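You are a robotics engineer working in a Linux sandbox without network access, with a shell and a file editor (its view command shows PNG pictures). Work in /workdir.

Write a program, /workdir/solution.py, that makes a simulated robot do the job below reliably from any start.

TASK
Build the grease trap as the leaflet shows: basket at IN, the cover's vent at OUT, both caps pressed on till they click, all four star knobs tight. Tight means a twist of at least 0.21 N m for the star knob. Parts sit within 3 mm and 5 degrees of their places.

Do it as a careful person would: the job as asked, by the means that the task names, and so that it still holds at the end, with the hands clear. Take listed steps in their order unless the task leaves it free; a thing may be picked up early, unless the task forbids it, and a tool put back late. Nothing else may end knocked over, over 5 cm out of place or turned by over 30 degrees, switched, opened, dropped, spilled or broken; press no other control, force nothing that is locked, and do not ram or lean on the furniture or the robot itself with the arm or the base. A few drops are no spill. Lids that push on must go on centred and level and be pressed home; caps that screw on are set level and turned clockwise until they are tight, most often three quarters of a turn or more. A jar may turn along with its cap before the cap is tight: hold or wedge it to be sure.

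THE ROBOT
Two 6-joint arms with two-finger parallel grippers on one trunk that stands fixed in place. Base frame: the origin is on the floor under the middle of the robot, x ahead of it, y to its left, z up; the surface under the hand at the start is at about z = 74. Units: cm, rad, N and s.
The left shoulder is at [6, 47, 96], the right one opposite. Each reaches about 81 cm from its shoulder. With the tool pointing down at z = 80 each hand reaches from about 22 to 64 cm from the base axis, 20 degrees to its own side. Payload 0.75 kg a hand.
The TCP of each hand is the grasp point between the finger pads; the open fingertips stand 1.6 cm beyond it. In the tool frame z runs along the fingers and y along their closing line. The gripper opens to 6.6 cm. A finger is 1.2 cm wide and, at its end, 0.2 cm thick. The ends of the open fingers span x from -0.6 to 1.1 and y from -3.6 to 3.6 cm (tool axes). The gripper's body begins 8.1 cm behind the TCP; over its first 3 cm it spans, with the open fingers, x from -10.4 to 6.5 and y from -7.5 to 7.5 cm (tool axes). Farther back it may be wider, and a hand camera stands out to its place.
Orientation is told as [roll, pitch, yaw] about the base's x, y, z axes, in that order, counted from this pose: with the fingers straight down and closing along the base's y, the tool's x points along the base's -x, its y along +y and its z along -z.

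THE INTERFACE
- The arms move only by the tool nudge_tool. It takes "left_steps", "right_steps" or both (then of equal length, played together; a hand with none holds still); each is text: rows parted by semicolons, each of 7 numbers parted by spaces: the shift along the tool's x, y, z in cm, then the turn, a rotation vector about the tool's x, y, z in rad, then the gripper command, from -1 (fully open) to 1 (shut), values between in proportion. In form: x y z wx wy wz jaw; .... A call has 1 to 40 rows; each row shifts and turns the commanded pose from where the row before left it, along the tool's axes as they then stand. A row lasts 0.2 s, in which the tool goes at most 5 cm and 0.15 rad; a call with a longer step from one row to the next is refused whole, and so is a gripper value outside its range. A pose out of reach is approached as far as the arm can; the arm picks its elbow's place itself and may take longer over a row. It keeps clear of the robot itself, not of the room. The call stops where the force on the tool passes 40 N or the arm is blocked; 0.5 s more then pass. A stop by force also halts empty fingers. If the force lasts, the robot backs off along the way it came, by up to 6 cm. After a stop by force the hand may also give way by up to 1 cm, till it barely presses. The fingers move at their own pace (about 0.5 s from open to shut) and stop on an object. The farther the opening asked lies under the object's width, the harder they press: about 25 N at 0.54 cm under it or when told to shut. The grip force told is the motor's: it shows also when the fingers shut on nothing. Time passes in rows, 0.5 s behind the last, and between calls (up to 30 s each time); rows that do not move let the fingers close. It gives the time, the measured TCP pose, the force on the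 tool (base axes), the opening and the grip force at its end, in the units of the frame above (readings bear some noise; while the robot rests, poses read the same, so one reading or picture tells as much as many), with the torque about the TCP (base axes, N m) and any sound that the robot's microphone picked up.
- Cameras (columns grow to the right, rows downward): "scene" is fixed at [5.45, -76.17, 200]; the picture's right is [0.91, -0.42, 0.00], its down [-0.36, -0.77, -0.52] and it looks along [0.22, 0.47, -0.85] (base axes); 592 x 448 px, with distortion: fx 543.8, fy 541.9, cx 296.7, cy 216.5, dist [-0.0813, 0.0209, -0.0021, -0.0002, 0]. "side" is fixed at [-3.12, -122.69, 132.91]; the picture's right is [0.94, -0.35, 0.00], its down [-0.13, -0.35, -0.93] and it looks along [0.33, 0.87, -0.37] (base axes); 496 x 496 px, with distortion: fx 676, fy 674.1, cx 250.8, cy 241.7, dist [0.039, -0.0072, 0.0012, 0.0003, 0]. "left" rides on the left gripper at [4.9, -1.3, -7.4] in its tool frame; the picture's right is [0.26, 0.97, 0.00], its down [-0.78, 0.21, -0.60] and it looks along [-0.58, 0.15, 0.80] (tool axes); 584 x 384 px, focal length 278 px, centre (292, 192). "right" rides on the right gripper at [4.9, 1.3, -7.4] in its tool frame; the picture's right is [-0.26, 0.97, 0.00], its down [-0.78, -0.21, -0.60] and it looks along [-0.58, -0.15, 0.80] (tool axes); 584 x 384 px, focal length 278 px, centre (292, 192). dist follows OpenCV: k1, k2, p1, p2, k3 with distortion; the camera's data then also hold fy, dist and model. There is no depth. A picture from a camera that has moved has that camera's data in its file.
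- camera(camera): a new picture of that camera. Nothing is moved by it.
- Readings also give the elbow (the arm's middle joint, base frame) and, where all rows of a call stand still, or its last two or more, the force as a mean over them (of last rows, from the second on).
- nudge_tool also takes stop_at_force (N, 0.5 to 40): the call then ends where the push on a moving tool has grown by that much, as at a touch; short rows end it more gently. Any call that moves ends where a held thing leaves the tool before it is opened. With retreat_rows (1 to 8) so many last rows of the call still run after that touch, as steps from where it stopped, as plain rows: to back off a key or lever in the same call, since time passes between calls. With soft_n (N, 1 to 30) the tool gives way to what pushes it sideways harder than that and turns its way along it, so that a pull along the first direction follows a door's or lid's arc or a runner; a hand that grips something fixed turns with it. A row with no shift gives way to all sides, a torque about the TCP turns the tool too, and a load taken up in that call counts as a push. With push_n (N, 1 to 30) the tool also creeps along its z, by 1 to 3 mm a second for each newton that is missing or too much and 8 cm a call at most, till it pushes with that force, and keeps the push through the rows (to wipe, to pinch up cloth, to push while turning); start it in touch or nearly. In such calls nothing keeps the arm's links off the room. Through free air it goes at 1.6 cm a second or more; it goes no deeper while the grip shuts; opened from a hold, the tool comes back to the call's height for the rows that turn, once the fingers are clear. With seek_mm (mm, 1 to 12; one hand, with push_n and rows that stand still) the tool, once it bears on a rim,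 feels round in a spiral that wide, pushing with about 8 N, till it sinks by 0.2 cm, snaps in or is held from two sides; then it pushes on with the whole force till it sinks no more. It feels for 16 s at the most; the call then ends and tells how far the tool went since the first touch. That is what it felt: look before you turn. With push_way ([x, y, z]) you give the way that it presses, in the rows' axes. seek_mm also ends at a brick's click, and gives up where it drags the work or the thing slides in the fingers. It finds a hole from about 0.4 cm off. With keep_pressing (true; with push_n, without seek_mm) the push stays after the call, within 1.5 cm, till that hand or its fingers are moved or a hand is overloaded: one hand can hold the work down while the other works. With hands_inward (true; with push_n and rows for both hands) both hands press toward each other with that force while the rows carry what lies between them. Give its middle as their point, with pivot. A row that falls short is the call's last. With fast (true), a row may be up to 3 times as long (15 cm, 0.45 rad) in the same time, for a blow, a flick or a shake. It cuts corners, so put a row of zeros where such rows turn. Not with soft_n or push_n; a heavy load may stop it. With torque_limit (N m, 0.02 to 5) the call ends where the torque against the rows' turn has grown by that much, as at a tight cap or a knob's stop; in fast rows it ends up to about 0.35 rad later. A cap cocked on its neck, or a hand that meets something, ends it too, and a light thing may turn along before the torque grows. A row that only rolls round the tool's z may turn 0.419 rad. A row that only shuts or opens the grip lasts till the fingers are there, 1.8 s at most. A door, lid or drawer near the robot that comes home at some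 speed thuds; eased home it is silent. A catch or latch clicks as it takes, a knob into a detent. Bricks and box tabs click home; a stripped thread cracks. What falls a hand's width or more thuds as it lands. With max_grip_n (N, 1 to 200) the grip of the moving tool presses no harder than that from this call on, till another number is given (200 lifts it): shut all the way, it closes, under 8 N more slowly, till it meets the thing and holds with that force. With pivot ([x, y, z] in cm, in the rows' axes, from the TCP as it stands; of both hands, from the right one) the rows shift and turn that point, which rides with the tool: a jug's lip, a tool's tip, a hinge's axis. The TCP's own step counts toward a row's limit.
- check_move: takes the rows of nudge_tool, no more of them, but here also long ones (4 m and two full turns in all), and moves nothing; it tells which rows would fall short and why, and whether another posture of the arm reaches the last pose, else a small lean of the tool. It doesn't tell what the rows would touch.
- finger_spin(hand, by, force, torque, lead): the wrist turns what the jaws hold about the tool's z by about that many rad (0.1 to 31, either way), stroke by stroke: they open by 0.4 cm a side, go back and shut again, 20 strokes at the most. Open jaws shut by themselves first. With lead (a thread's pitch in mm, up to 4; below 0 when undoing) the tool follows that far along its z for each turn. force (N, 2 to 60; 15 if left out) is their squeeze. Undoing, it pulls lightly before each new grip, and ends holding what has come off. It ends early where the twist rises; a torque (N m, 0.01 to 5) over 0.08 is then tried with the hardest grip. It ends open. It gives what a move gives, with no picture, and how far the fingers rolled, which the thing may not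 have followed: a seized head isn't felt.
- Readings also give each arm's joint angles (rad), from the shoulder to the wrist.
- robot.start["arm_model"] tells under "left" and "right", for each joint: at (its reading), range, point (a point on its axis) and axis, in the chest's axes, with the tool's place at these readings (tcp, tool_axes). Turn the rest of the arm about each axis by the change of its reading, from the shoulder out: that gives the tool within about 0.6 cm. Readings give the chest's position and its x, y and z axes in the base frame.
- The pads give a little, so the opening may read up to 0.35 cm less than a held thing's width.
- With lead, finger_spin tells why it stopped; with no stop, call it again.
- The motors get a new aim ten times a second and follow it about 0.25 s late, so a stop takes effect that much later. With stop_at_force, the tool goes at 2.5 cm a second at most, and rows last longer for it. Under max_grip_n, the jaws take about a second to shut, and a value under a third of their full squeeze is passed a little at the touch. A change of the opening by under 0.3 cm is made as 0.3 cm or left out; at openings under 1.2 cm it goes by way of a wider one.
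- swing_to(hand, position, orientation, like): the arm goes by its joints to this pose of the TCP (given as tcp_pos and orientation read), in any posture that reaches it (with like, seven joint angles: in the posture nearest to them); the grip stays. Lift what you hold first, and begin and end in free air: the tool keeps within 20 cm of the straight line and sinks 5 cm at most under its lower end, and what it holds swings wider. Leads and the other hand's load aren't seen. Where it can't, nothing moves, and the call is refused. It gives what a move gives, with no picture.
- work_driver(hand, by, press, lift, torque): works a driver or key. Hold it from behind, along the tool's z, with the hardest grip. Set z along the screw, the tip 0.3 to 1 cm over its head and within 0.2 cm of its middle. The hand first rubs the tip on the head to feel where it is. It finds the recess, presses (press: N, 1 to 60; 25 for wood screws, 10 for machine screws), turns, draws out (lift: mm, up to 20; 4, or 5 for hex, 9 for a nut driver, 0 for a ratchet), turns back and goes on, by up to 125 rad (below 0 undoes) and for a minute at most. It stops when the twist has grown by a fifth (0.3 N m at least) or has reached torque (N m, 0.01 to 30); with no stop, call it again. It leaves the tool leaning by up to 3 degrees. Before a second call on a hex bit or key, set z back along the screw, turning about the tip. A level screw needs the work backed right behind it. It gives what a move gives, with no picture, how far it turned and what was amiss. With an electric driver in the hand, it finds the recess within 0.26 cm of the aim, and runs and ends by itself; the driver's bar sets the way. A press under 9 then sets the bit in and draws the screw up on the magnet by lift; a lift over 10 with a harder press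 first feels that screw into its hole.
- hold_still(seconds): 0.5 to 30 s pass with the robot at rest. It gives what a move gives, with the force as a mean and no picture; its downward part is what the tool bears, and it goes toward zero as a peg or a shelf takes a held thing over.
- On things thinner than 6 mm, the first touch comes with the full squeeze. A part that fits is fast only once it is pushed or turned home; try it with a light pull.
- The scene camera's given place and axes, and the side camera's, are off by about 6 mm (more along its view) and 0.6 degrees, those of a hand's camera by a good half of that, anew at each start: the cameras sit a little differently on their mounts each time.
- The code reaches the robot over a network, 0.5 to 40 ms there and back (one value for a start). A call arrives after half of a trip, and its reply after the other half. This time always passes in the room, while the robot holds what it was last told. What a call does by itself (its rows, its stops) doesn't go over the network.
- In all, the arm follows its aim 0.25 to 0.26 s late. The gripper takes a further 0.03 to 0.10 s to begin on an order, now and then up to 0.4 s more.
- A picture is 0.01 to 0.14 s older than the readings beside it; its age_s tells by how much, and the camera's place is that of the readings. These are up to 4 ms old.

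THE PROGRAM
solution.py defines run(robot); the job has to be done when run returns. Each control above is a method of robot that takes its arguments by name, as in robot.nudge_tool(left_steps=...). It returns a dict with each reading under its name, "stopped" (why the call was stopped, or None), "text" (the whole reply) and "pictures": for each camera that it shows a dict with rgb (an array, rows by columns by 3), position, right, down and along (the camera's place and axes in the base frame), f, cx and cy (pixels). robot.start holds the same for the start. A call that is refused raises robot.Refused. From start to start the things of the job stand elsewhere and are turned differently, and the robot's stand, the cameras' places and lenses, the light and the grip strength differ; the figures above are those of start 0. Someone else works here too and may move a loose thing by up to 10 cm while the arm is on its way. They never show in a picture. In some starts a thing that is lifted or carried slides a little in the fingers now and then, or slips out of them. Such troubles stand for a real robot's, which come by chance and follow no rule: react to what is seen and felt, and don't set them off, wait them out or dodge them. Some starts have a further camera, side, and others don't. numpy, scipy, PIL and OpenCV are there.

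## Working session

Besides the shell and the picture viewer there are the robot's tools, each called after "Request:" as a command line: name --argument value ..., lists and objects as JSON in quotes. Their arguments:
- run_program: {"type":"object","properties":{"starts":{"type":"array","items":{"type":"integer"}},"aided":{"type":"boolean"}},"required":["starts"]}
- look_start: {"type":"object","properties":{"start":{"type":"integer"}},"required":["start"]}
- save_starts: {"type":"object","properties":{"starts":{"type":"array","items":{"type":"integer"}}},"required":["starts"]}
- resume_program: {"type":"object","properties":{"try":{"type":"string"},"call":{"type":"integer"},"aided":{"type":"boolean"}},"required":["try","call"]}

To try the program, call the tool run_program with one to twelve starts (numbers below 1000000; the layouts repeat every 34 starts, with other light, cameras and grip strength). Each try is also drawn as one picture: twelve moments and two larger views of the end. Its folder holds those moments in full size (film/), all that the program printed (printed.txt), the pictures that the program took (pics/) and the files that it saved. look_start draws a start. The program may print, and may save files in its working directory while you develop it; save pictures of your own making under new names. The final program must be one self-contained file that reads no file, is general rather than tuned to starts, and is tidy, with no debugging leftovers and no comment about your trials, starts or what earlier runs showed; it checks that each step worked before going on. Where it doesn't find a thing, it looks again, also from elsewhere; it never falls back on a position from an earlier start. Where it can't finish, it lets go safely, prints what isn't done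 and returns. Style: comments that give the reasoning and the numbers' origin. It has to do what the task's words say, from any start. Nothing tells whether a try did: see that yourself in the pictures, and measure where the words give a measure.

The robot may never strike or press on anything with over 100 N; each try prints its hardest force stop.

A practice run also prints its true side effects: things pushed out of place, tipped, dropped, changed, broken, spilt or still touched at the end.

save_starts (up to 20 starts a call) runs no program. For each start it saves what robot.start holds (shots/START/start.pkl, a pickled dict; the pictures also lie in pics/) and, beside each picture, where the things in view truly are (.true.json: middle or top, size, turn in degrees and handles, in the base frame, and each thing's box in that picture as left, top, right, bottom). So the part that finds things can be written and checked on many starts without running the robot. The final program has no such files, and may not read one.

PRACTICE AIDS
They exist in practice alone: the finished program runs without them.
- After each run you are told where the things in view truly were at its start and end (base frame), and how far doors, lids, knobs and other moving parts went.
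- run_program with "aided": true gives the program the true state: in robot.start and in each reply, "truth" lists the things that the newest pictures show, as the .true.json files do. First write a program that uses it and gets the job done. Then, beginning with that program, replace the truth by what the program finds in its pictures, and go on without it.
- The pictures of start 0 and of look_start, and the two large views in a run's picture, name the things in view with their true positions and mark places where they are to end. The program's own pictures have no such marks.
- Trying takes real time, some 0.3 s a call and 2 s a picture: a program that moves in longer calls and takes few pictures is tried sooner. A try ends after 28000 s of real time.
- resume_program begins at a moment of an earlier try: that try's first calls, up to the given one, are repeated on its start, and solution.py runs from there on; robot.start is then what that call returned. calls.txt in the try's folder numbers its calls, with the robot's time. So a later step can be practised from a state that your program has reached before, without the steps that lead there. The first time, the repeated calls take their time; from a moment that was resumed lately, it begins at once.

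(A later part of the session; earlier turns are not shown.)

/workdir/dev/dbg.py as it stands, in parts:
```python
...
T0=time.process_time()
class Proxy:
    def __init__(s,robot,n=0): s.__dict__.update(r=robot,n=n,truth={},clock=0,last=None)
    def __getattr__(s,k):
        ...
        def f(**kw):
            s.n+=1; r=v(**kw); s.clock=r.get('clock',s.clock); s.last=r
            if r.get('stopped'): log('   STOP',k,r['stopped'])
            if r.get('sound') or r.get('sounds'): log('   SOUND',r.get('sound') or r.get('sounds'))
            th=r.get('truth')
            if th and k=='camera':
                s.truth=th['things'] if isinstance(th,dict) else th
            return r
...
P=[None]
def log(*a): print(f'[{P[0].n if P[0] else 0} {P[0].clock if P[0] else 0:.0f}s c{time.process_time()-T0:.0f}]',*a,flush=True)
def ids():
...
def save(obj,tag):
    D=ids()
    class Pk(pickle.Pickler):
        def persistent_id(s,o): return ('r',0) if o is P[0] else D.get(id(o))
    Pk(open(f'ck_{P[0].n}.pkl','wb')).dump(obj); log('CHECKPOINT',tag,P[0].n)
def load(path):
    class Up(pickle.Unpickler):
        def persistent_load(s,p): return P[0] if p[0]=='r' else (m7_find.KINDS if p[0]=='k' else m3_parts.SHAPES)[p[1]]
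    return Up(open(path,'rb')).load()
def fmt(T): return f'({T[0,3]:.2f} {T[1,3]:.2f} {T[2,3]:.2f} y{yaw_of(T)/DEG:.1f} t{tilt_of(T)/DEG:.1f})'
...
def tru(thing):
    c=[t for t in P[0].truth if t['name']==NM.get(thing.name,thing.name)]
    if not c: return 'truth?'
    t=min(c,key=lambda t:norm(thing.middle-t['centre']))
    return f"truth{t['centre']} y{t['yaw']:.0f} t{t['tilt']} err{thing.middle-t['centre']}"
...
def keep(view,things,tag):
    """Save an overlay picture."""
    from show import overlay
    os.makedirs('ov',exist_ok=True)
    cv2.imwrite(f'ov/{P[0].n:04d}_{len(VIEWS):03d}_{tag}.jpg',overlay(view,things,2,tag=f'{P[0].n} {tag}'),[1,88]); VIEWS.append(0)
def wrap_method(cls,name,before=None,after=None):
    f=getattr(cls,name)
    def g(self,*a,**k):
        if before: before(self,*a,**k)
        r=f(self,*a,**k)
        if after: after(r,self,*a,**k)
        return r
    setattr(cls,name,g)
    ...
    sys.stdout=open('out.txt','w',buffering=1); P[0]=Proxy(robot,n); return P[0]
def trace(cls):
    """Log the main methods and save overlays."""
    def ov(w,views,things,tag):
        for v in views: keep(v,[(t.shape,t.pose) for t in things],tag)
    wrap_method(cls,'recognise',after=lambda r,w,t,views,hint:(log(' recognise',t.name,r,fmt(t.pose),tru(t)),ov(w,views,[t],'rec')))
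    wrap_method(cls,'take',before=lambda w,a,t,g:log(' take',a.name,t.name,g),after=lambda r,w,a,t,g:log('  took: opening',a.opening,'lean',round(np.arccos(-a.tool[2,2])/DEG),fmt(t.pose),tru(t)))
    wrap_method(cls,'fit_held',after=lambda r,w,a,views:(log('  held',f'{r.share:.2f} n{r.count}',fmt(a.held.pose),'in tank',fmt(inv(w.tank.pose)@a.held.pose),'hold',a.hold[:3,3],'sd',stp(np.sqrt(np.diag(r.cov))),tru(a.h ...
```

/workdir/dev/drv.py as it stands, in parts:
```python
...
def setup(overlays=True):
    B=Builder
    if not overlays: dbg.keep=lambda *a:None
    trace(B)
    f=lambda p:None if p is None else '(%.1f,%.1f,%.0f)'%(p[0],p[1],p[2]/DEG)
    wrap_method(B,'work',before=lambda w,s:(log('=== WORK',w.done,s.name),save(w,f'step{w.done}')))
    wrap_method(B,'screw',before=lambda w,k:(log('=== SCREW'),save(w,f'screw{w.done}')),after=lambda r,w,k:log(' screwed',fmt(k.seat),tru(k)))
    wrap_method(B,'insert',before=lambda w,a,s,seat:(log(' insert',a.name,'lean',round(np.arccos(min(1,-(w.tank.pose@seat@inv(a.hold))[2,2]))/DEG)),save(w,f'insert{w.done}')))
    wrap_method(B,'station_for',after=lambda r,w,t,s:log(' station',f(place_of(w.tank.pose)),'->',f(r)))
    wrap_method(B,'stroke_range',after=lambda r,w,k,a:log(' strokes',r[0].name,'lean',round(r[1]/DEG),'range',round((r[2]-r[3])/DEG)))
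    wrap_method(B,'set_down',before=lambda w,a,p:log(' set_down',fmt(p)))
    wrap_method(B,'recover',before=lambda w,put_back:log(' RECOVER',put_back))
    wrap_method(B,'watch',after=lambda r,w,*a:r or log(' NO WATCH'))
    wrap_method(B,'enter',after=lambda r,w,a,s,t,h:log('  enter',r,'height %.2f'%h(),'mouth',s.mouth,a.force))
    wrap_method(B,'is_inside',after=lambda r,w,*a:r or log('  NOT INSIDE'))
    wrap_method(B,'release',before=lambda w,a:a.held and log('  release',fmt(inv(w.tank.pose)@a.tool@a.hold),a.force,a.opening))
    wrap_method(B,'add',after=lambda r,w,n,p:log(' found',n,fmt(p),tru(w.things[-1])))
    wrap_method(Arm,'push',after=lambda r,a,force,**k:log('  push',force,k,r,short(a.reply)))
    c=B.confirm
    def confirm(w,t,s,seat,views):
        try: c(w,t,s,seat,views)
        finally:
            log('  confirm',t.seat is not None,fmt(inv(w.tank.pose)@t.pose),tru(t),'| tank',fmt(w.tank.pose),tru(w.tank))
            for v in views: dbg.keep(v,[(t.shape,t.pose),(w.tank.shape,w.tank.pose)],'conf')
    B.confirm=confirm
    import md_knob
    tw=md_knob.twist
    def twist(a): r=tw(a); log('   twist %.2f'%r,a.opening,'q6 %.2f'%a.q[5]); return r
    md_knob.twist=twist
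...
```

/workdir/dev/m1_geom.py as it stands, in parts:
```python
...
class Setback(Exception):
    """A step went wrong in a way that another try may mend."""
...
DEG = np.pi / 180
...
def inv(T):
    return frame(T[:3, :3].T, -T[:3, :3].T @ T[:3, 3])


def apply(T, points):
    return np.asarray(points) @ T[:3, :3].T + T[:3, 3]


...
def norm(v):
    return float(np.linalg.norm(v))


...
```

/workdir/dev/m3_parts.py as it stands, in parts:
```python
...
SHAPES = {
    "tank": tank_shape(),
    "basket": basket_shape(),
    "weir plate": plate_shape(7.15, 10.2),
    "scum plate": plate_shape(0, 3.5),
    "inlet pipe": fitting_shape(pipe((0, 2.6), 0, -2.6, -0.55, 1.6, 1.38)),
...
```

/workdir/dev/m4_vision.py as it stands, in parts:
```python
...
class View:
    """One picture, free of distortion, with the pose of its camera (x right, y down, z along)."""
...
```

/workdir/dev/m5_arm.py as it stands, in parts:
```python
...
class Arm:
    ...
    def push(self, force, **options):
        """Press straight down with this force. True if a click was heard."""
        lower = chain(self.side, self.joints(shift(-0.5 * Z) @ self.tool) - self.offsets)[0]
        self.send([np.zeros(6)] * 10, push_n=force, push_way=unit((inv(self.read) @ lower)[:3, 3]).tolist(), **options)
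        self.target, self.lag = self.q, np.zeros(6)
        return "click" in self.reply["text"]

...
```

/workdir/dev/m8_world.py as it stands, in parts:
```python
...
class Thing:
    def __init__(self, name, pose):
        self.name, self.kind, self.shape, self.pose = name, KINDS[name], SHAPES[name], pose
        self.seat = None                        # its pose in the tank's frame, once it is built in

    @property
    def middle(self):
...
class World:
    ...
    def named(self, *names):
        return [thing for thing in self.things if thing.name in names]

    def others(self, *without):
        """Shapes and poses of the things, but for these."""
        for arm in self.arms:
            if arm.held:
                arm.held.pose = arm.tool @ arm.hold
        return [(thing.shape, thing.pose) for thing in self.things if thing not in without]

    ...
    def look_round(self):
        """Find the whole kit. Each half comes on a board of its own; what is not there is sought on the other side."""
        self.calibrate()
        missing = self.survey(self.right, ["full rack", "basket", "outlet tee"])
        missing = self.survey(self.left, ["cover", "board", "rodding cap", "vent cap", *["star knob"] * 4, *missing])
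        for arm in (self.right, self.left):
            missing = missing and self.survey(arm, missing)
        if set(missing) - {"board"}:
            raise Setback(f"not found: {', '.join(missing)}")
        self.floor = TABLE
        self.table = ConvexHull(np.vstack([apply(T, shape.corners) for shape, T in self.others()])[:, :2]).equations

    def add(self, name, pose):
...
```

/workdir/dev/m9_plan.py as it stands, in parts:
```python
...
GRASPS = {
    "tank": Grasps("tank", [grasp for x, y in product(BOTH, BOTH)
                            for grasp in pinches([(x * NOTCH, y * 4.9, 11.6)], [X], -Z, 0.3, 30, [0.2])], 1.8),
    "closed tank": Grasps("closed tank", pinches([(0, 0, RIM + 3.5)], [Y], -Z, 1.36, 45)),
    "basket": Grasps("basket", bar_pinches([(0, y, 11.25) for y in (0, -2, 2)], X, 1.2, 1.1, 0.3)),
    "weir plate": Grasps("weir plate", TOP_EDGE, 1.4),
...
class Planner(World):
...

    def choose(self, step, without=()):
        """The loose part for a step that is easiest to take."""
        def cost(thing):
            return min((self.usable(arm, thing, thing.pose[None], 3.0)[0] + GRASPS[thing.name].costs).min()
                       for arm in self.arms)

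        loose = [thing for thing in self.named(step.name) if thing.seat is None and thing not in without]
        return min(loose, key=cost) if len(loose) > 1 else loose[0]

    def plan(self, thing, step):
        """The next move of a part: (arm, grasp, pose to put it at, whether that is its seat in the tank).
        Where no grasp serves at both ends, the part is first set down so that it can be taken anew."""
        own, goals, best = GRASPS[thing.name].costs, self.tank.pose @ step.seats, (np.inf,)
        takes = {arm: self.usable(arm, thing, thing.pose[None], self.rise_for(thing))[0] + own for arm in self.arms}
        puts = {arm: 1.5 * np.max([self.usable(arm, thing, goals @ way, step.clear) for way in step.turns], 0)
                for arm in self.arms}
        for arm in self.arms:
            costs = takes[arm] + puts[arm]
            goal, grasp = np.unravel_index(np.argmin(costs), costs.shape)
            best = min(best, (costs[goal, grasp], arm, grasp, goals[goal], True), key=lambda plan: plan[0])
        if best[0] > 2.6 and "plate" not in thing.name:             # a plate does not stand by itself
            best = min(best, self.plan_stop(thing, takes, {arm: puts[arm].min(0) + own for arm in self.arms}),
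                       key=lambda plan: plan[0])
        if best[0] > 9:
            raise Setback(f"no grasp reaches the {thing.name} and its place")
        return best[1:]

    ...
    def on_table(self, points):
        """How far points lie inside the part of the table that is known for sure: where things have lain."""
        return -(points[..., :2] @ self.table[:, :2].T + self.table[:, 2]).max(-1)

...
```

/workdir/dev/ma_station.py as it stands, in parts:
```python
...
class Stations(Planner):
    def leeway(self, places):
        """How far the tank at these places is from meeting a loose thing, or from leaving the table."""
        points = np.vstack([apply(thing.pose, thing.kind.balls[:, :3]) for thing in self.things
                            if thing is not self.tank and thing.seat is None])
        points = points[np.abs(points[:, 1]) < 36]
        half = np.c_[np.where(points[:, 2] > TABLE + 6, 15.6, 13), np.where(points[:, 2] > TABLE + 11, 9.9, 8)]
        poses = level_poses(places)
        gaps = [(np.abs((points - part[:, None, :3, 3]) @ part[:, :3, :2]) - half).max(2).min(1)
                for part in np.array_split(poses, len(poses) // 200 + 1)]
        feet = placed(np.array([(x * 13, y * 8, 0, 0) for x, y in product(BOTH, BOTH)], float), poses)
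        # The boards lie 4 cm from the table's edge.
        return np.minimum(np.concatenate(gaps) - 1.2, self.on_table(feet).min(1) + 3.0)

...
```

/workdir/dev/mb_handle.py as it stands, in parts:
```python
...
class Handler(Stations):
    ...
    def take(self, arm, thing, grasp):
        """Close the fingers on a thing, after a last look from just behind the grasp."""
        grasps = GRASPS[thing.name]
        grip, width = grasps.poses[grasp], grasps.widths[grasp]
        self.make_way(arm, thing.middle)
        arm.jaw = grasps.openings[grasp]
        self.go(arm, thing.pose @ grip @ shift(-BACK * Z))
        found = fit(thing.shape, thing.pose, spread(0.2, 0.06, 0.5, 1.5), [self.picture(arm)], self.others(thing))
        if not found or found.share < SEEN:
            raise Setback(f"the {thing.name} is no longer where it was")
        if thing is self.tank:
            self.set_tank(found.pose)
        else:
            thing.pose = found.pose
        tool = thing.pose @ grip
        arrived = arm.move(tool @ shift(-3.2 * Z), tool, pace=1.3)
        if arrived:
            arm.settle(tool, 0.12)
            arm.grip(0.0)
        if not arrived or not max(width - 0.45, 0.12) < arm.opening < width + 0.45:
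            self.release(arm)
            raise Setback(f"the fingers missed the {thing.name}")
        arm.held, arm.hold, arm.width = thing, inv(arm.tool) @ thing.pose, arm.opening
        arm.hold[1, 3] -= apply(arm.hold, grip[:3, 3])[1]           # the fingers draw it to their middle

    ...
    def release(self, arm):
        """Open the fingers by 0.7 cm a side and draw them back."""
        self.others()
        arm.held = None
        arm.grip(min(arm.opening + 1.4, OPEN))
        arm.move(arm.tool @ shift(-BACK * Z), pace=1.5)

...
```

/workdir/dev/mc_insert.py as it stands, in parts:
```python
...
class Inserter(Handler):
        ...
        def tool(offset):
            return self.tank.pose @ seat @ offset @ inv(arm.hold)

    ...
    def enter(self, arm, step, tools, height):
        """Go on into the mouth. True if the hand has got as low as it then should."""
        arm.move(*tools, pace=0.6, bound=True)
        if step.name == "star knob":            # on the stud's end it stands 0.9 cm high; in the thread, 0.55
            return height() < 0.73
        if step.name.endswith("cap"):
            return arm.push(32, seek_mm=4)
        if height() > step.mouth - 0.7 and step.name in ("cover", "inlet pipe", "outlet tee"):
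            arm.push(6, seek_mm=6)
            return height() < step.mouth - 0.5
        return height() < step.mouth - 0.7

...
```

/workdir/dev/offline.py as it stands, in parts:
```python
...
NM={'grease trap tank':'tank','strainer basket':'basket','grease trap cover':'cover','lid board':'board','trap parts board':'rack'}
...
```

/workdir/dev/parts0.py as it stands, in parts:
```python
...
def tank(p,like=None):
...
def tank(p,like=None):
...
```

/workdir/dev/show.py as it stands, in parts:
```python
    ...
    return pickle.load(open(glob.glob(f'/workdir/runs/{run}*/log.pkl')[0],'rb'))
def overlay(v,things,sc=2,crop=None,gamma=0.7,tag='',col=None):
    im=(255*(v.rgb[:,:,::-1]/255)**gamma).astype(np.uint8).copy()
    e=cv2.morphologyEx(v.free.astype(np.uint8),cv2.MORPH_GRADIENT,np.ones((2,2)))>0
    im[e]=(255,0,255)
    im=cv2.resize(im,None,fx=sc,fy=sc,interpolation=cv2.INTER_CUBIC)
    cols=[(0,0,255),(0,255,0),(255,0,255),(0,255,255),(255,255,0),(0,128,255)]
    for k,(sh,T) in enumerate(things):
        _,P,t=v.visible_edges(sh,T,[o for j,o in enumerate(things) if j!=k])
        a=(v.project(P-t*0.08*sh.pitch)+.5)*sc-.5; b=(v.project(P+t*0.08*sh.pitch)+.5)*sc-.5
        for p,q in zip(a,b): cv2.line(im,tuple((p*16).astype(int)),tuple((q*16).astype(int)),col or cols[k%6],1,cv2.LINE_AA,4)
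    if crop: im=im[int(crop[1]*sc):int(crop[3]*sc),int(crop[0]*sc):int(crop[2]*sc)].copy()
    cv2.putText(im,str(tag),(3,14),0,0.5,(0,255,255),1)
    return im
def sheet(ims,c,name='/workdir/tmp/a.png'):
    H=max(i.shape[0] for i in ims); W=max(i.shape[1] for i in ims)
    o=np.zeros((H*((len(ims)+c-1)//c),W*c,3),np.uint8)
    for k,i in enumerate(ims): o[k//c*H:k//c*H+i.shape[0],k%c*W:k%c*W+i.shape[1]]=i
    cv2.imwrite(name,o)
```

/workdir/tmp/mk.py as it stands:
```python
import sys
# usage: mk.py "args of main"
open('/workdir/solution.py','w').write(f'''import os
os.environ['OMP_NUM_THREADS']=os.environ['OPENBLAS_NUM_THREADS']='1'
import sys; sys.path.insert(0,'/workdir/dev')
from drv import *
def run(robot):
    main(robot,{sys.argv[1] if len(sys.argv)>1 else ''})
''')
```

View /workdir/tmp/a.png

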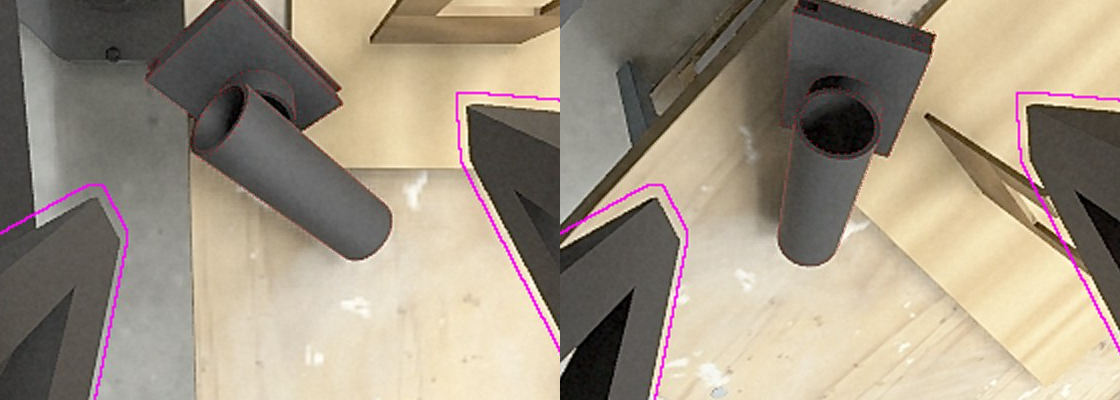

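```bash
cd /workdir && df -h /workdir | tail -1; du -sh runs | tail -1; python - <<'EOF'
s=open('dev/dbg.py').read()
s=s.replace("s.__dict__.update(r=robot,n=n,truth={},clock=0,last=None)","s.__dict__.update(r=robot,n=n,truth={},clock=0,last=None,shots=0)")
s=s.replace("            th=r.get('truth')\n","            th=r.get('truth'); s.shots+=k=='camera'\n")
s=s.replace("""def log(*a): print(f'[{P[0].n if P[0] else 0} {P[0].clock if P[0] else 0:.0f}s c{time.process_time()-T0:.0f}]',*a,flush=True)""","""def log(*a): print(f'{P[0].n if P[0] else 0}',*a,flush=True)""")
s=s.replace("""return f"truth{t['centre']} y{t['yaw']:.0f} t{t['tilt']} err{thing.middle-t['centre']}\"""","""return f"E{np.round(thing.middle-t['centre'],2)} Y{t['yaw']:.0f} T{t['tilt']}\"""")
s=s.replace("log('CHECKPOINT',tag,P[0].n)","log('CK',tag,f'{P[0].clock:.0f}s cpu{time.process_time()-T0:.0f}')")
i=s.index('def trace(cls)')
s=s[:i]+'''FITS=[]
def record(mods):
    """Keep every fit's inputs, for replay offline."""
    import m4_vision
    V=m4_vision.View; init=V.__init__; names={id(v):k for k,v in m3_parts.SHAPES.items()}
    def vi(s,*a,**k): init(s,*a,**k); s.k=P[0].shots
    V.__init__=vi
    out=open('fits.pkl','wb')
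    def fit(shape,T,cov,views,others=(),**k):
        r=m4_vision.fit(shape,T,cov,views,others,**k)
        if id(shape) in names:
            pickle.dump(dict(n=P[0].n,by=sys._getframe(1).f_code.co_name,name=names[id(shape)],T=T,cov=cov,k=k,views=[(v.k,v.pose,cv2.imencode('.png',v.free.astype(np.uint8))[1]) for v in views],others=[(names.get(id(s)),p) for s,p in others],res=r and (r.pose,r.share,r.count),truth=P[0].truth),out); out.flush()
        P[0].__dict__['fit']=r
        return r
    for m in mods: m.fit=fit
def trace(cls):
    """Log the main methods."""
    wrap_method(cls,'recognise',after=lambda r,w,t,views,hint:log(' rec',t.name,r,fmt(t.pose),tru(t)))
    wrap_method(cls,'take',before=lambda w,a,t,g:log(' take',a.name,t.name,g),after=lambda r,w,a,t,g:log('  took',a.opening,'lean',round(np.arccos(min(1,-a.tool[2,2]))/DEG),tru(t)))
    wrap_method(cls,'fit_held',after=lambda r,w,a,views:log('  held',f'{r.share:.2f} n{r.count}',fmt(inv(w.tank.pose)@a.held.pose),'hold',a.hold[:3,3],tru(a.held),'| tank',tru(w.tank)))
'''
open('dev/dbg.py','w').write(s)
s=open('dev/drv.py').read()
s=s.replace("    if not overlays: dbg.keep=lambda *a:None\n","    import m8_world,mb_handle,mc_insert,md_knob,me_main\n    record([m8_world,mb_handle,mc_insert,md_knob,me_main])\n")
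s=s.replace("""            log('  confirm',t.seat is not None,fmt(inv(w.tank.pose)@t.pose),tru(t),'| tank',fmt(w.tank.pose),tru(w.tank))
            for v in views: dbg.keep(v,[(t.shape,t.pose),(w.tank.shape,w.tank.pose)],'conf')
""","""            r=P[0].fit; log('  confirm',t.seat is not None,r and f'{r.share:.2f} n{r.count} '+fmt(inv(w.tank.pose)@r.pose),tru(t),'| tank',fmt(w.tank.pose),tru(w.tank))
""").replace("    import md_knob\n","")
open('dev/drv.py','w').write(s)
open('dev/rp.py','w').write('''"""Replay of recorded fits."""
import glob,json,pickle,os,time
from me_main import *
from show import overlay,sheet
from dbg import fmt,stp,NM
np.set_printoptions(precision=2,suppress=True,linewidth=200)
class Run:
    def __init__(s,run):
        s.d=glob.glob(f'/workdir/runs/{run}*')[0]; s.fits=[]; f=open(s.d+'/fits.pkl','rb')
        try:
            while 1: s.fits.append(SimpleNamespace(**pickle.load(f)))
        except EOFError: pass
        s.pics=sorted((p for p in glob.glob(s.d+'/pics/*.png') if not os.path.basename(p).startswith('000_')),key=lambda p:int(os.path.basename(p).split('_')[0]))
    def view(s,k,pose,free):
        p=s.pics[k-1]; d=json.load(open(p[:-4]+'.json')); d['rgb']=cv2.imread(p)[:,:,::-1]
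        v=View(d,pose); v.free=cv2.imdecode(free,0)>0; v.arm=SimpleNamespace(calibrated=True); return v
    def get(s,f): return SHAPES[f.name],f.T,f.cov,[s.view(*v) for v in f.views],[(SHAPES[n],p) for n,p in f.others if n]
def true_pose(f):
    t=[t for t in f.truth if t['name']==NM.get(f.name,f.name)]; m=apply(f.res[0] if f.res else f.T,SHAPES[f.name].middle)
    return min(t,key=lambda t:norm(m-t['centre'])) if t else None
if __name__=='__main__':
    # rp.py run scale cols call[.index][:crop]...   (no call: list)
    import sys; R=Run(sys.argv[1]); ims=[]
    for a in sys.argv[4:]:
        a,*crop=a.split(':'); n,*k=a.split('.'); F=[f for f in R.fits if f.n==int(n)]
        for j,f in enumerate(F): print(n,j,f.by,f.name,len(f.views),f.res and (fmt(f.res[0]),round(f.res[1],2),f.res[2]))
        f=F[int(k[0]) if k else -1]; sh,T,cov,views,others=R.get(f)
        for v in views:
            im=overlay(v,[(sh,f.res[0] if f.res else T)],float(sys.argv[2]),crop and list(map(int,crop[0].split(','))),tag=a,others=others); ims.append(im)
    if os.path.exists('/workdir/tmp/a.png'): os.remove('/workdir/tmp/a.png')
    sheet(ims,int(sys.argv[3]))
''')
s=open('dev/show.py').read()
s=s.replace("tag='',col=None)","tag='',col=None,others=())").replace("if j!=k])","if j!=k]+list(others))")
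open('dev/show.py','w').write(s)

def sub(f,a,b):
    s=open('dev/'+f).read(); assert a in s,(f,a); open('dev/'+f,'w').write(s.replace(a,b,1))
sub('mc_insert.py','arm.push(32, seek_mm=4)','arm.push(30, seek_mm=4)')
sub('mb_handle.py','''            self.release(arm)
            raise Setback(f"the fingers missed the {thing.name}")''','''            opening = arm.opening
            thing.misses.append(grasp)
            self.release(arm)
            raise Setback(f"the fingers missed the {thing.name}: they stand {opening:.1f} cm apart")''')
sub('m8_world.py','''once it is built in
''','''once it is built in
        self.misses = []                        # grasps that have failed on it
''')
sub('m9_plan.py','''    def choose(self''','''    def own_costs(self, thing):
        """What speaks against each grasp in itself, and for being like one that has failed."""
        grasps = GRASPS[thing.name]
        return grasps.costs + sum(1.5 * np.exp(-np.linalg.norm(grasps.poses - grasps.poses[k], axis=(1, 2)) ** 2 / 2)
                                  for k in thing.misses)

    def choose(self''')
sub('m9_plan.py','own, goals, best = GRASPS[thing.name].costs,','own, goals, best = self.own_costs(thing),')
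sub('m9_plan.py','3.0)[0] + GRASPS[thing.name].costs).min()','3.0)[0] + self.own_costs(thing)).min()')
sub('ma_station.py','0)[0] + GRASPS[thing.name].costs','0)[0] + self.own_costs(thing)')
sub('m8_world.py','''        self.table = ConvexHull(np.vstack([apply(T, shape.corners) for shape, T in self.others()])[:, :2]).equations
''','''        self.outline_table()

    def outline_table(self):
        """The table is sure to be under all that lies on it; the boards keep 4 cm from its edge."""
        points = [apply(thing.pose, thing.shape.solids[0].corners * 1.2) for thing in self.named("rack", "board")]
        self.table = ConvexHull(np.vstack([*points, *(thing.middle for thing in self.things)])[:, :2]).equations
''')
sub('ma_station.py','''        # The boards lie 4 cm from the table's edge.
        return np.minimum(np.concatenate(gaps) - 1.2, self.on_table(feet).min(1) + 3.0)''','''        return np.minimum(np.concatenate(gaps) - 1.2, self.on_table(feet).min(1) + 1.0)''')
s=open('dev/offline.py').read()
import re
s=re.sub(r'    w.table=.*\n','    w.outline_table()\n',s); open('dev/offline.py','w').write(s)
s=open('dev/dbg.py').read()
s=s.replace("    return Up(open(path,'rb')).load()","    w=Up(open(path,'rb')).load()\n    for t in w.things: t.__dict__.setdefault('misses',[])\n    if w.scene: w.scene.k=0\n    return w")
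open('dev/dbg.py','w').write(s)
EOF
python tmp/mk.py "'024_start29',378"
```

```text
/dev/vda        252G  3.1G   79G   4% /
1.5G	runs
```

```bash
cd /workdir; ls; ls dev tmp runs; wc -l dev/*.py; cat solution.py
```

```text
dev
pics
runs
shots
solution.py
start0
tmp
dev:
__pycache__
base.py
dbg.py
drv.py
lab.py
m1_geom.py
m2_shape.py
m3_parts.py
m4_vision.py
m5_arm.py
m6_calib.py
m7_find.py
m8_world.py
m9_plan.py
ma_station.py
mb_handle.py
mc_insert.py
md_knob.py
me_main.py
offline.py
parfit.py
parts0.py
replay.py
rp.py
show.py

runs:
003_start12
004_start0
005_start16
006_start16
007_start16
008_start16
009_start16
010_start16
011_start11
011_start12
011_start29
012_start16
013_start0
013_start11
013_start12
013_start14
013_start21
013_start27
013_start31
013_start8
014_start0
014_start11
014_start16
015_start16
016_start16
017_start16
018_start16
019_start16
020_start16
021_start16
022_start16
023_start16
024_start16
024_start29

tmp:
T.pkl
a.png
b.png
b1.png
b2.png
b3.png
cal.pkl
col.pkl
crop.py
lg.py
m0.png
m1.png
m2.png
m2_like.py
m3.png
mk.py
mont.py
mt.py
o1.txt
o2.txt
ov.py
plot.py
stations.pkl
t1.py
t10.py
t11.py
t12.py
t13.py
t14.py
t15.py
t16.py
t17.py
t2.py
t20.py
t21.py
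t22.py
t3.py
t4.py
t5.py
t6.py
t7.py
t8.py
t9.py
tab.py
tab2.py
tab3.py
tankP.pkl
tankP2.pkl
tankT.pkl
    96 dev/base.py
    80 dev/dbg.py
    47 dev/drv.py
    20 dev/lab.py
    97 dev/m1_geom.py
   108 dev/m2_shape.py
   109 dev/m3_parts.py
   209 dev/m4_vision.py
   258 dev/m5_arm.py
    78 dev/m6_calib.py
   175 dev/m7_find.py
   258 dev/m8_world.py
   210 dev/m9_plan.py
   139 dev/ma_station.py
   121 dev/mb_handle.py
   181 dev/mc_insert.py
    96 dev/md_knob.py
    75 dev/me_main.py
    26 dev/offline.py
    42 dev/parfit.py
   159 dev/parts0.py
    16 dev/replay.py
    31 dev/rp.py
    24 dev/show.py
  2655 total
import os
os.environ['OMP_NUM_THREADS']=os.environ['OPENBLAS_NUM_THREADS']='1'
import sys; sys.path.insert(0,'/workdir/dev')
from drv import *
def run(robot):
    main(robot,'024_start29',378)
```

```bash
cd /workdir; cat dev/m1_geom.py dev/m2_shape.py dev/m3_parts.py
```

```text
from itertools import chain as concat, product
from types import SimpleNamespace

import cv2
import numpy as np
from scipy.linalg import block_diag
from scipy.ndimage import binary_fill_holes
from scipy.spatial import ConvexHull
from scipy.spatial.transform import Rotation


class Setback(Exception):
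    """A step went wrong in a way that another try may mend."""


# ======================================================================================
# Rigid motions. A pose is a 4 x 4 matrix; lengths are in cm.
# ======================================================================================
X, Y, Z = np.eye(3)
DEG = np.pi / 180


def rot(vector):
    return cv2.Rodrigues(np.asarray(vector, float))[0]


def rotvec(R):
    return Rotation.from_matrix(R[:3, :3]).as_rotvec()


def frame(R=np.eye(3), p=(0, 0, 0)):
    T = np.eye(4)
    T[:3, :3], T[:3, 3] = R, p
    return T


def shift(*p):
    return frame(p=np.ravel(p))


def turn(vector, about=(0, 0, 0)):
    R = rot(vector)
    return frame(R, about - R @ about)


def inv(T):
    return frame(T[:3, :3].T, -T[:3, :3].T @ T[:3, 3])


def apply(T, points):
    return np.asarray(points) @ T[:3, :3].T + T[:3, 3]


def unit(v):
    return v / (np.linalg.norm(v, axis=-1, keepdims=True) + 1e-12)


def norm(v):
    return float(np.linalg.norm(v))


def wrap(angle, period=2 * np.pi):
    return (angle + period / 2) % period - period / 2


def flat(x, y, z, yaw):
    """The pose of a thing that stands level."""
    return frame(rot(Z * yaw), (x, y, z))


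def yaw_of(T):
    return np.arctan2(T[1, 0], T[0, 0])


def tilt_of(T):
    return np.arccos(np.clip(T[2, 2], -1, 1))


def moved(T, step):
    """T shifted by step[:3] and turned by step[3:] about its own origin, in the outer axes."""
    return frame(rot(step[3:]) @ T[:3, :3], T[:3, 3] + step[:3])


def step_to(A, B):
    """The step with moved(A, step) == B."""
    return np.r_[B[:3, 3] - A[:3, 3], rotvec(B[:3, :3] @ A[:3, :3].T)]


def spread(xy, z, tilt, yaw):
    """Covariance of a pose from its standard deviations in cm and degrees."""
    return np.diag(np.array([xy, xy, z, tilt * DEG, tilt * DEG, yaw * DEG]) ** 2)


def in_axes(cov, R):
    """A pose covariance told along the columns of R, in the outer axes."""
    B = np.kron(np.eye(2), R[:3, :3])
    return B @ cov @ B.T
from m1_geom import *
# ======================================================================================
# Shapes: unions of convex solids, with the edges that a camera can see on them.
# ======================================================================================


class Solid:
    """The convex body between two outlines whose corners answer each other."""

    def __init__(self, a, b, drawn=True):
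        a, b = self.ends = np.array(a, float), np.array(b, float)
        self.corners = np.vstack([a, b])
        planes = ConvexHull(self.corners).equations
        self.planes = planes[np.unique(planes.round(5) + 0.0, axis=0, return_index=True)[1]]
        self.lines = [*zip(a, b), *zip(a, np.roll(a, -1, 0)), *zip(b, np.roll(b, -1, 0))] if drawn else []
        self.rings, self.barrel = [], None


def prism(outline, axis, lo, hi, drawn=True):
    """An outline drawn out along x, y or z (0, 1, 2) and told in the other axes: (y, z), (z, x) or (x, y)."""
    order = np.argsort([(axis + 1) % 3, (axis + 2) % 3, axis])
    return Solid(*(np.c_[outline, np.full(len(outline), h)][:, order] for h in (lo, hi)), drawn)


def box(x0, x1, y0, y1, z0, z1, drawn=True):
    return prism([(x0, y0), (x1, y0), (x1, y1), (x0, y1)], 2, z0, z1, drawn)


def pipe(middle, axis, lo, hi, radius, bore=None):
    """A round solid. It shows its end circles and, as the view has it, two lines of outline."""
    angles = np.arange(12) * np.pi / 6
    solid = prism(middle + radius * np.c_[np.cos(angles), np.sin(angles)], axis, lo, hi, drawn=False)
    ends = [end.mean(0) for end in solid.ends]
    solid.rings = [(end, axis, r) for end in ends for r in (radius, bore) if r]
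    solid.barrel = (*ends, radius)
    return solid


class Shape:
    """Solids, and flat marks on them (lines and rings), sampled every `pitch` cm along their edges."""

    def __init__(self, solids, pitch, lines=(), rings=()):
        self.solids, self.pitch = solids, pitch
        self.planes = np.vstack([s.planes for s in solids]).astype(np.float32)
        self.first = np.cumsum([0] + [len(s.planes) for s in solids[:-1]])
        self.corners = np.vstack([s.corners for s in solids])
        self.middle = (self.corners.min(0) + self.corners.max(0)) / 2
        self.half = np.ptp(self.corners, axis=0) / 2
        self.radius = np.linalg.norm(self.corners - self.middle, axis=1).max()
        self.barrels = [s.barrel for s in solids if s.barrel]
        edges = [line for s in solids for line in s.lines]
        lines = edges + list(lines)
        counts = [max(1, round(norm(np.subtract(b, a)) / pitch)) for a, b in lines]
        points, tangents = [], []
        for (a, b), n in zip(lines, counts):
            along = np.subtract(b, a)
            points.append(a + np.outer((np.arange(n) + 0.5) / n, along))
            tangents.append(np.tile(unit(along), (n, 1)))
        for middle, axis, radius in [ring for s in solids for ring in s.rings] + list(rings):
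            u, v = np.eye(3)[[(axis + 1) % 3, (axis + 2) % 3]]
            angles = np.linspace(0, 2 * np.pi, 32 if radius > 0.6 else 10, endpoint=False)[:, None]
            points.append(middle + radius * (np.cos(angles) * u + np.sin(angles) * v))
            tangents.append(np.cos(angles) * v - np.sin(angles) * u)
        points, tangents = np.vstack(points), np.vstack(tangents)
        creases = self.find_creases(points, tangents, sum(counts[:len(edges)]))
        self.points, self.tangents = points[creases], tangents[creases]

    def find_creases(self, points, tangents, count):
        """Where solids join flush or overlap, their edges are none of the whole shape."""
        u = unit(np.cross(tangents, [0.31, 0.57, 0.76]))
        v = np.cross(tangents, u)
        inside = sum((self.depth(points + 0.02 * (np.cos(a) * u + np.sin(a) * v)) > 0).astype(int)
                     for a in np.arange(24) * np.pi / 12 + 0.05)
        keep = (inside != 12) & (inside < 23)
        keep[count:] = inside[count:] < 23
        return keep

    def heights(self, points):
        return points.astype(np.float32) @ self.planes[:, :3].T + self.planes[:, 3]

    def depth(self, points):
        """How deep points lie in the shape; outside, minus (at most) their distance from it."""
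        return -np.concatenate([np.maximum.reduceat(self.heights(part), self.first, axis=1).min(1)
                                for part in np.array_split(points, len(points) // 2000 + 1)])

    def entry(self, eye, points, grow=0.0):
        """For the rays from eye (0) through points (1): where each first meets the shape, else inf."""
        start = self.heights(eye[None]) - np.float32(grow)
        slope = (points - eye).astype(np.float32) @ self.planes[:, :3].T
        slope[slope == 0] = 1e-9
        at = -start / slope
        enter = np.maximum.reduceat(np.where(slope < 0, at, 0), self.first, axis=1)
        leave = np.minimum.reduceat(np.where(slope > 0, at, np.inf), self.first, axis=1)
        return np.where(enter < leave, enter, np.inf).min(1)

    def edges(self, eye):
        """All edge samples and their tangents for a camera at eye, hidden ones included."""
        points, tangents = [self.points], [self.tangents]
        for a, b, radius in self.barrels:
            along = unit(b - a)
            out = eye - a - along * ((eye - a) @ along)
            cos = min(radius / (norm(out) + 1e-9), 1.0)
            n = max(2, round(norm(b - a) / self.pitch + 0.01))
            for sign in (-1, 1):
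                side = radius * (cos * unit(out) + sign * np.sqrt(1 - cos * cos) * np.cross(along, unit(out)))
                points.append(a + side + np.outer((np.arange(n) + 0.5) / n, b - a))
                tangents.append(np.tile(along, (n, 1)))
        return np.vstack(points), np.vstack(tangents)
from m2_shape import *
# ======================================================================================
# The kit. All sizes were measured by fitting these shapes to close pictures of the parts.
# Each frame has z up when the part is built in, and x along the flow, from IN to OUT.
# ======================================================================================
BOTH = (-1, 1)
TABLE = 74.0
STAND = TABLE + 0.2                             # the height of the tank's frame
RIM = 12.8                                      # top of the tank's walls and flanges
FLOOR = 0.3                                     # the walls are as thick
SLOTS = (-4.0, -1.1, 1.8, 4.7)
CRADLE = -8.5
NOTCH = 12.85                                   # middle of the end walls
STUDS = [(x, y) for x in (-10.0, 10.0) for y in (-8.9, 8.9)]
STUD_TOP = 14.2
RISER = -3.25                                   # the tee's upright pipe, from its plate
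VENT = 9.6
LID = 0.5                                       # thickness of the cover


def tank_shape():
    solids, lines = [box(-13, 13, -8, 8, 0, FLOOR), box(7.43, 11.8, -0.3, 0.3, FLOOR, 1.45)], []
    solids += [pipe(stud, 2, RIM, STUD_TOP, 0.29) for stud in STUDS]
    for s in BOTH:
        solids += [box(-13, 13, s * 7.7, s * 8, FLOOR, RIM), box(-13, 13, s * 8, s * 9.88, RIM - 0.4, RIM),
                   box(s * 12.7, s * 13, -7.7, 7.7, FLOOR, 7)]
        lines.append(((-13, s * 8, RIM), (13, s * 8, RIM)))        # the seam between wall and flange
        for u in BOTH:
            solids.append(prism([(u * 1.85, 7), (u * 7.7, 7), (u * 7.7, RIM), (u * 2.1, RIM), (u * 1.85, 12.4)],
                                0, s * 12.7, s * 13))
            for x in SLOTS:                                        # ribs, flared at the top
                a, b = x + u * 0.3, x + u * 0.55
                solids += [prism(outline, 1, s * 7.1, s * 7.7) for outline in (
                    [(FLOOR, a), (11.9, a), (11.9, b), (FLOOR, b)],
                    [(11.9, a), (12.66, a + u * 0.22), (12.66, a + u * 0.32), (11.9, b)])]
        lean = s * np.array([0, 0.62, 0.74, 0.3])                  # the cradle's walls form a funnel
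        heights = (FLOOR, 1.95, 1.95, FLOOR)
        solids += [prism(list(zip(heights, CRADLE + s * 3.02 + lean)), 1, -4.03, 4.03),
                   prism(list(zip(s * 5.63 + lean, heights)), 0, CRADLE - 2.5, CRADLE + 2.5)]
    return Shape(solids, 0.8, lines)


def basket_shape():
    solids = [box(-2.9, 2.9, -5.5, 5.5, 0, 0.25), box(-0.6, 0.6, -5.5, 5.5, 10.7, 11.8)]
    for s in BOTH:
        solids += [box(s * 2.65, s * 2.9, -5.5, 5.5, 0.25, 6), box(-2.65, 2.65, s * 5.25, s * 5.5, 0.25, 6),
                   box(-0.6, 0.6, s * 5.2, s * 5.5, 6, 10.7)]
    return Shape(solids, 0.4)


def plate_shape(low, high):
    """A baffle that is open between these heights."""
    solids = [box(-0.2, 0.2, s * 5.55, s * 7.55, low, high) for s in BOTH]
    solids += [box(-0.2, 0.2, -7.55, 7.55, a, b) for a, b in ((0, low), (high, 12.2)) if b > a]
    return Shape(solids, 0.4)


def fitting_shape(*inner):
    """A plate with a groove for the tank's wall and a stub outside (+x), and what it has inside."""
    cheeks = [prism([(0, s * 0.55), (6.4, s * 0.55), (6.4, s * 0.21), (0.5, s * 0.21), (0, s * 0.47)], 1, -2.6, 2.6)
              for s in BOTH]
    return Shape([box(-0.21, 0.21, -1.8, 1.8, 0.6, 6.4), *cheeks, pipe((0, 2.6), 0, 0.55, 2.6, 1.6, 1.38), *inner],
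                 0.25)


def cover_shape(z=0.0, beneath=()):
    top = z + LID
    solids = [box(-13, 13, -9.9, 9.9, z, top), box(-4.45, 4.45, -0.68, 0.68, z + 3.0, z + 4.05),
              *(box(s * 3.05, s * 4.15, -0.6, 0.6, top, z + 3.0) for s in BOTH),
              pipe((VENT, 0), 2, top, z + 0.85, 1.5), pipe((VENT, 0), 2, z + 0.85, z + 1.85, 1.02, 0.72)]
    label = [(-6.05, -6.53, top), (6.05, -6.53, top), (6.05, -3.5, top), (-6.05, -3.5, top)]
    return Shape([*solids, *beneath], 0.5, list(zip(label, np.roll(label, 1, 0))),
                 [(np.array([*stud, top]), 2, 0.35) for stud in STUDS])


def knob_shape():
    lobes = np.array([(1.52, 0.14), (0.96, 0.56), (-0.96, 0.56), (-1.52, 0.14)])
    lobes = np.vstack([lobes, -lobes])
    solids = [prism(lobes @ rot(Z * k * np.pi / 3)[:2, :2], 2, 0.6, 1.6) for k in range(3)]
    return Shape(solids + [pipe((0, 0), 2, 0, 0.6, 0.8)], 0.15, rings=[(1.6 * Z, 2, 0.28)])


def rack_shape():
    """The board with the four plate slots and the two notched stands for the pipes."""
    solids = [box(-13, 13, -16, 16, 0, 0.8)]
    solids += [box(x + s * 0.4, x + s * 0.8, -0.5, 15.5, 0.8, 2.8) for x in RACK_SLOTS for s in BOTH]
    for x, notch, top in ((-8.0, 2.6, 6.3), (7.25, 6.4, 10.25)):
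        solids.append(box(x - 0.15, x + 0.15, -12.4, -5.6, 0.8, notch))
        solids += [box(x - 0.15, x + 0.15, -9 + s * 1.85, -9 + s * 3.4, notch, top) for s in BOTH]
    return Shape(solids, 0.5)


RACK_SLOTS = (-10.55, -6.95, -3.35, 0.25)
SHAPES = {
    "tank": tank_shape(),
    "basket": basket_shape(),
    "weir plate": plate_shape(7.15, 10.2),
    "scum plate": plate_shape(0, 3.5),
    "inlet pipe": fitting_shape(pipe((0, 2.6), 0, -2.6, -0.55, 1.6, 1.38)),
    "outlet tee": fitting_shape(pipe((0, 2.6), 0, -1.8, -0.55, 1.6), pipe((RISER, 0), 2, -4.8, 4.6, 1.6, 1.38)),
    "rodding cap": Shape([pipe((0, 0), 2, 0.7, 2.3, 1.83), pipe((0, 0), 2, 0, 0.7, 1.3)], 0.2),
    "cover": cover_shape(),
    "closed tank": cover_shape(RIM, [box(-13, 13, -8, 8, 0, RIM), box(-13, 13, -9.88, 9.88, RIM - 0.4, RIM),
                                     *(pipe(stud, 2, RIM, STUD_TOP, 0.29) for stud in STUDS)]),
    "star knob": knob_shape(),
    "vent cap": Shape([pipe((0, 0), 2, 0, 1.6, 1.42)], 0.2, rings=[(0 * Z, 2, 1.05)]),
    "rack": rack_shape(),
    "board": Shape([box(-14, 14, -16, 16, 0, 0.8)], 0.8),
}
```

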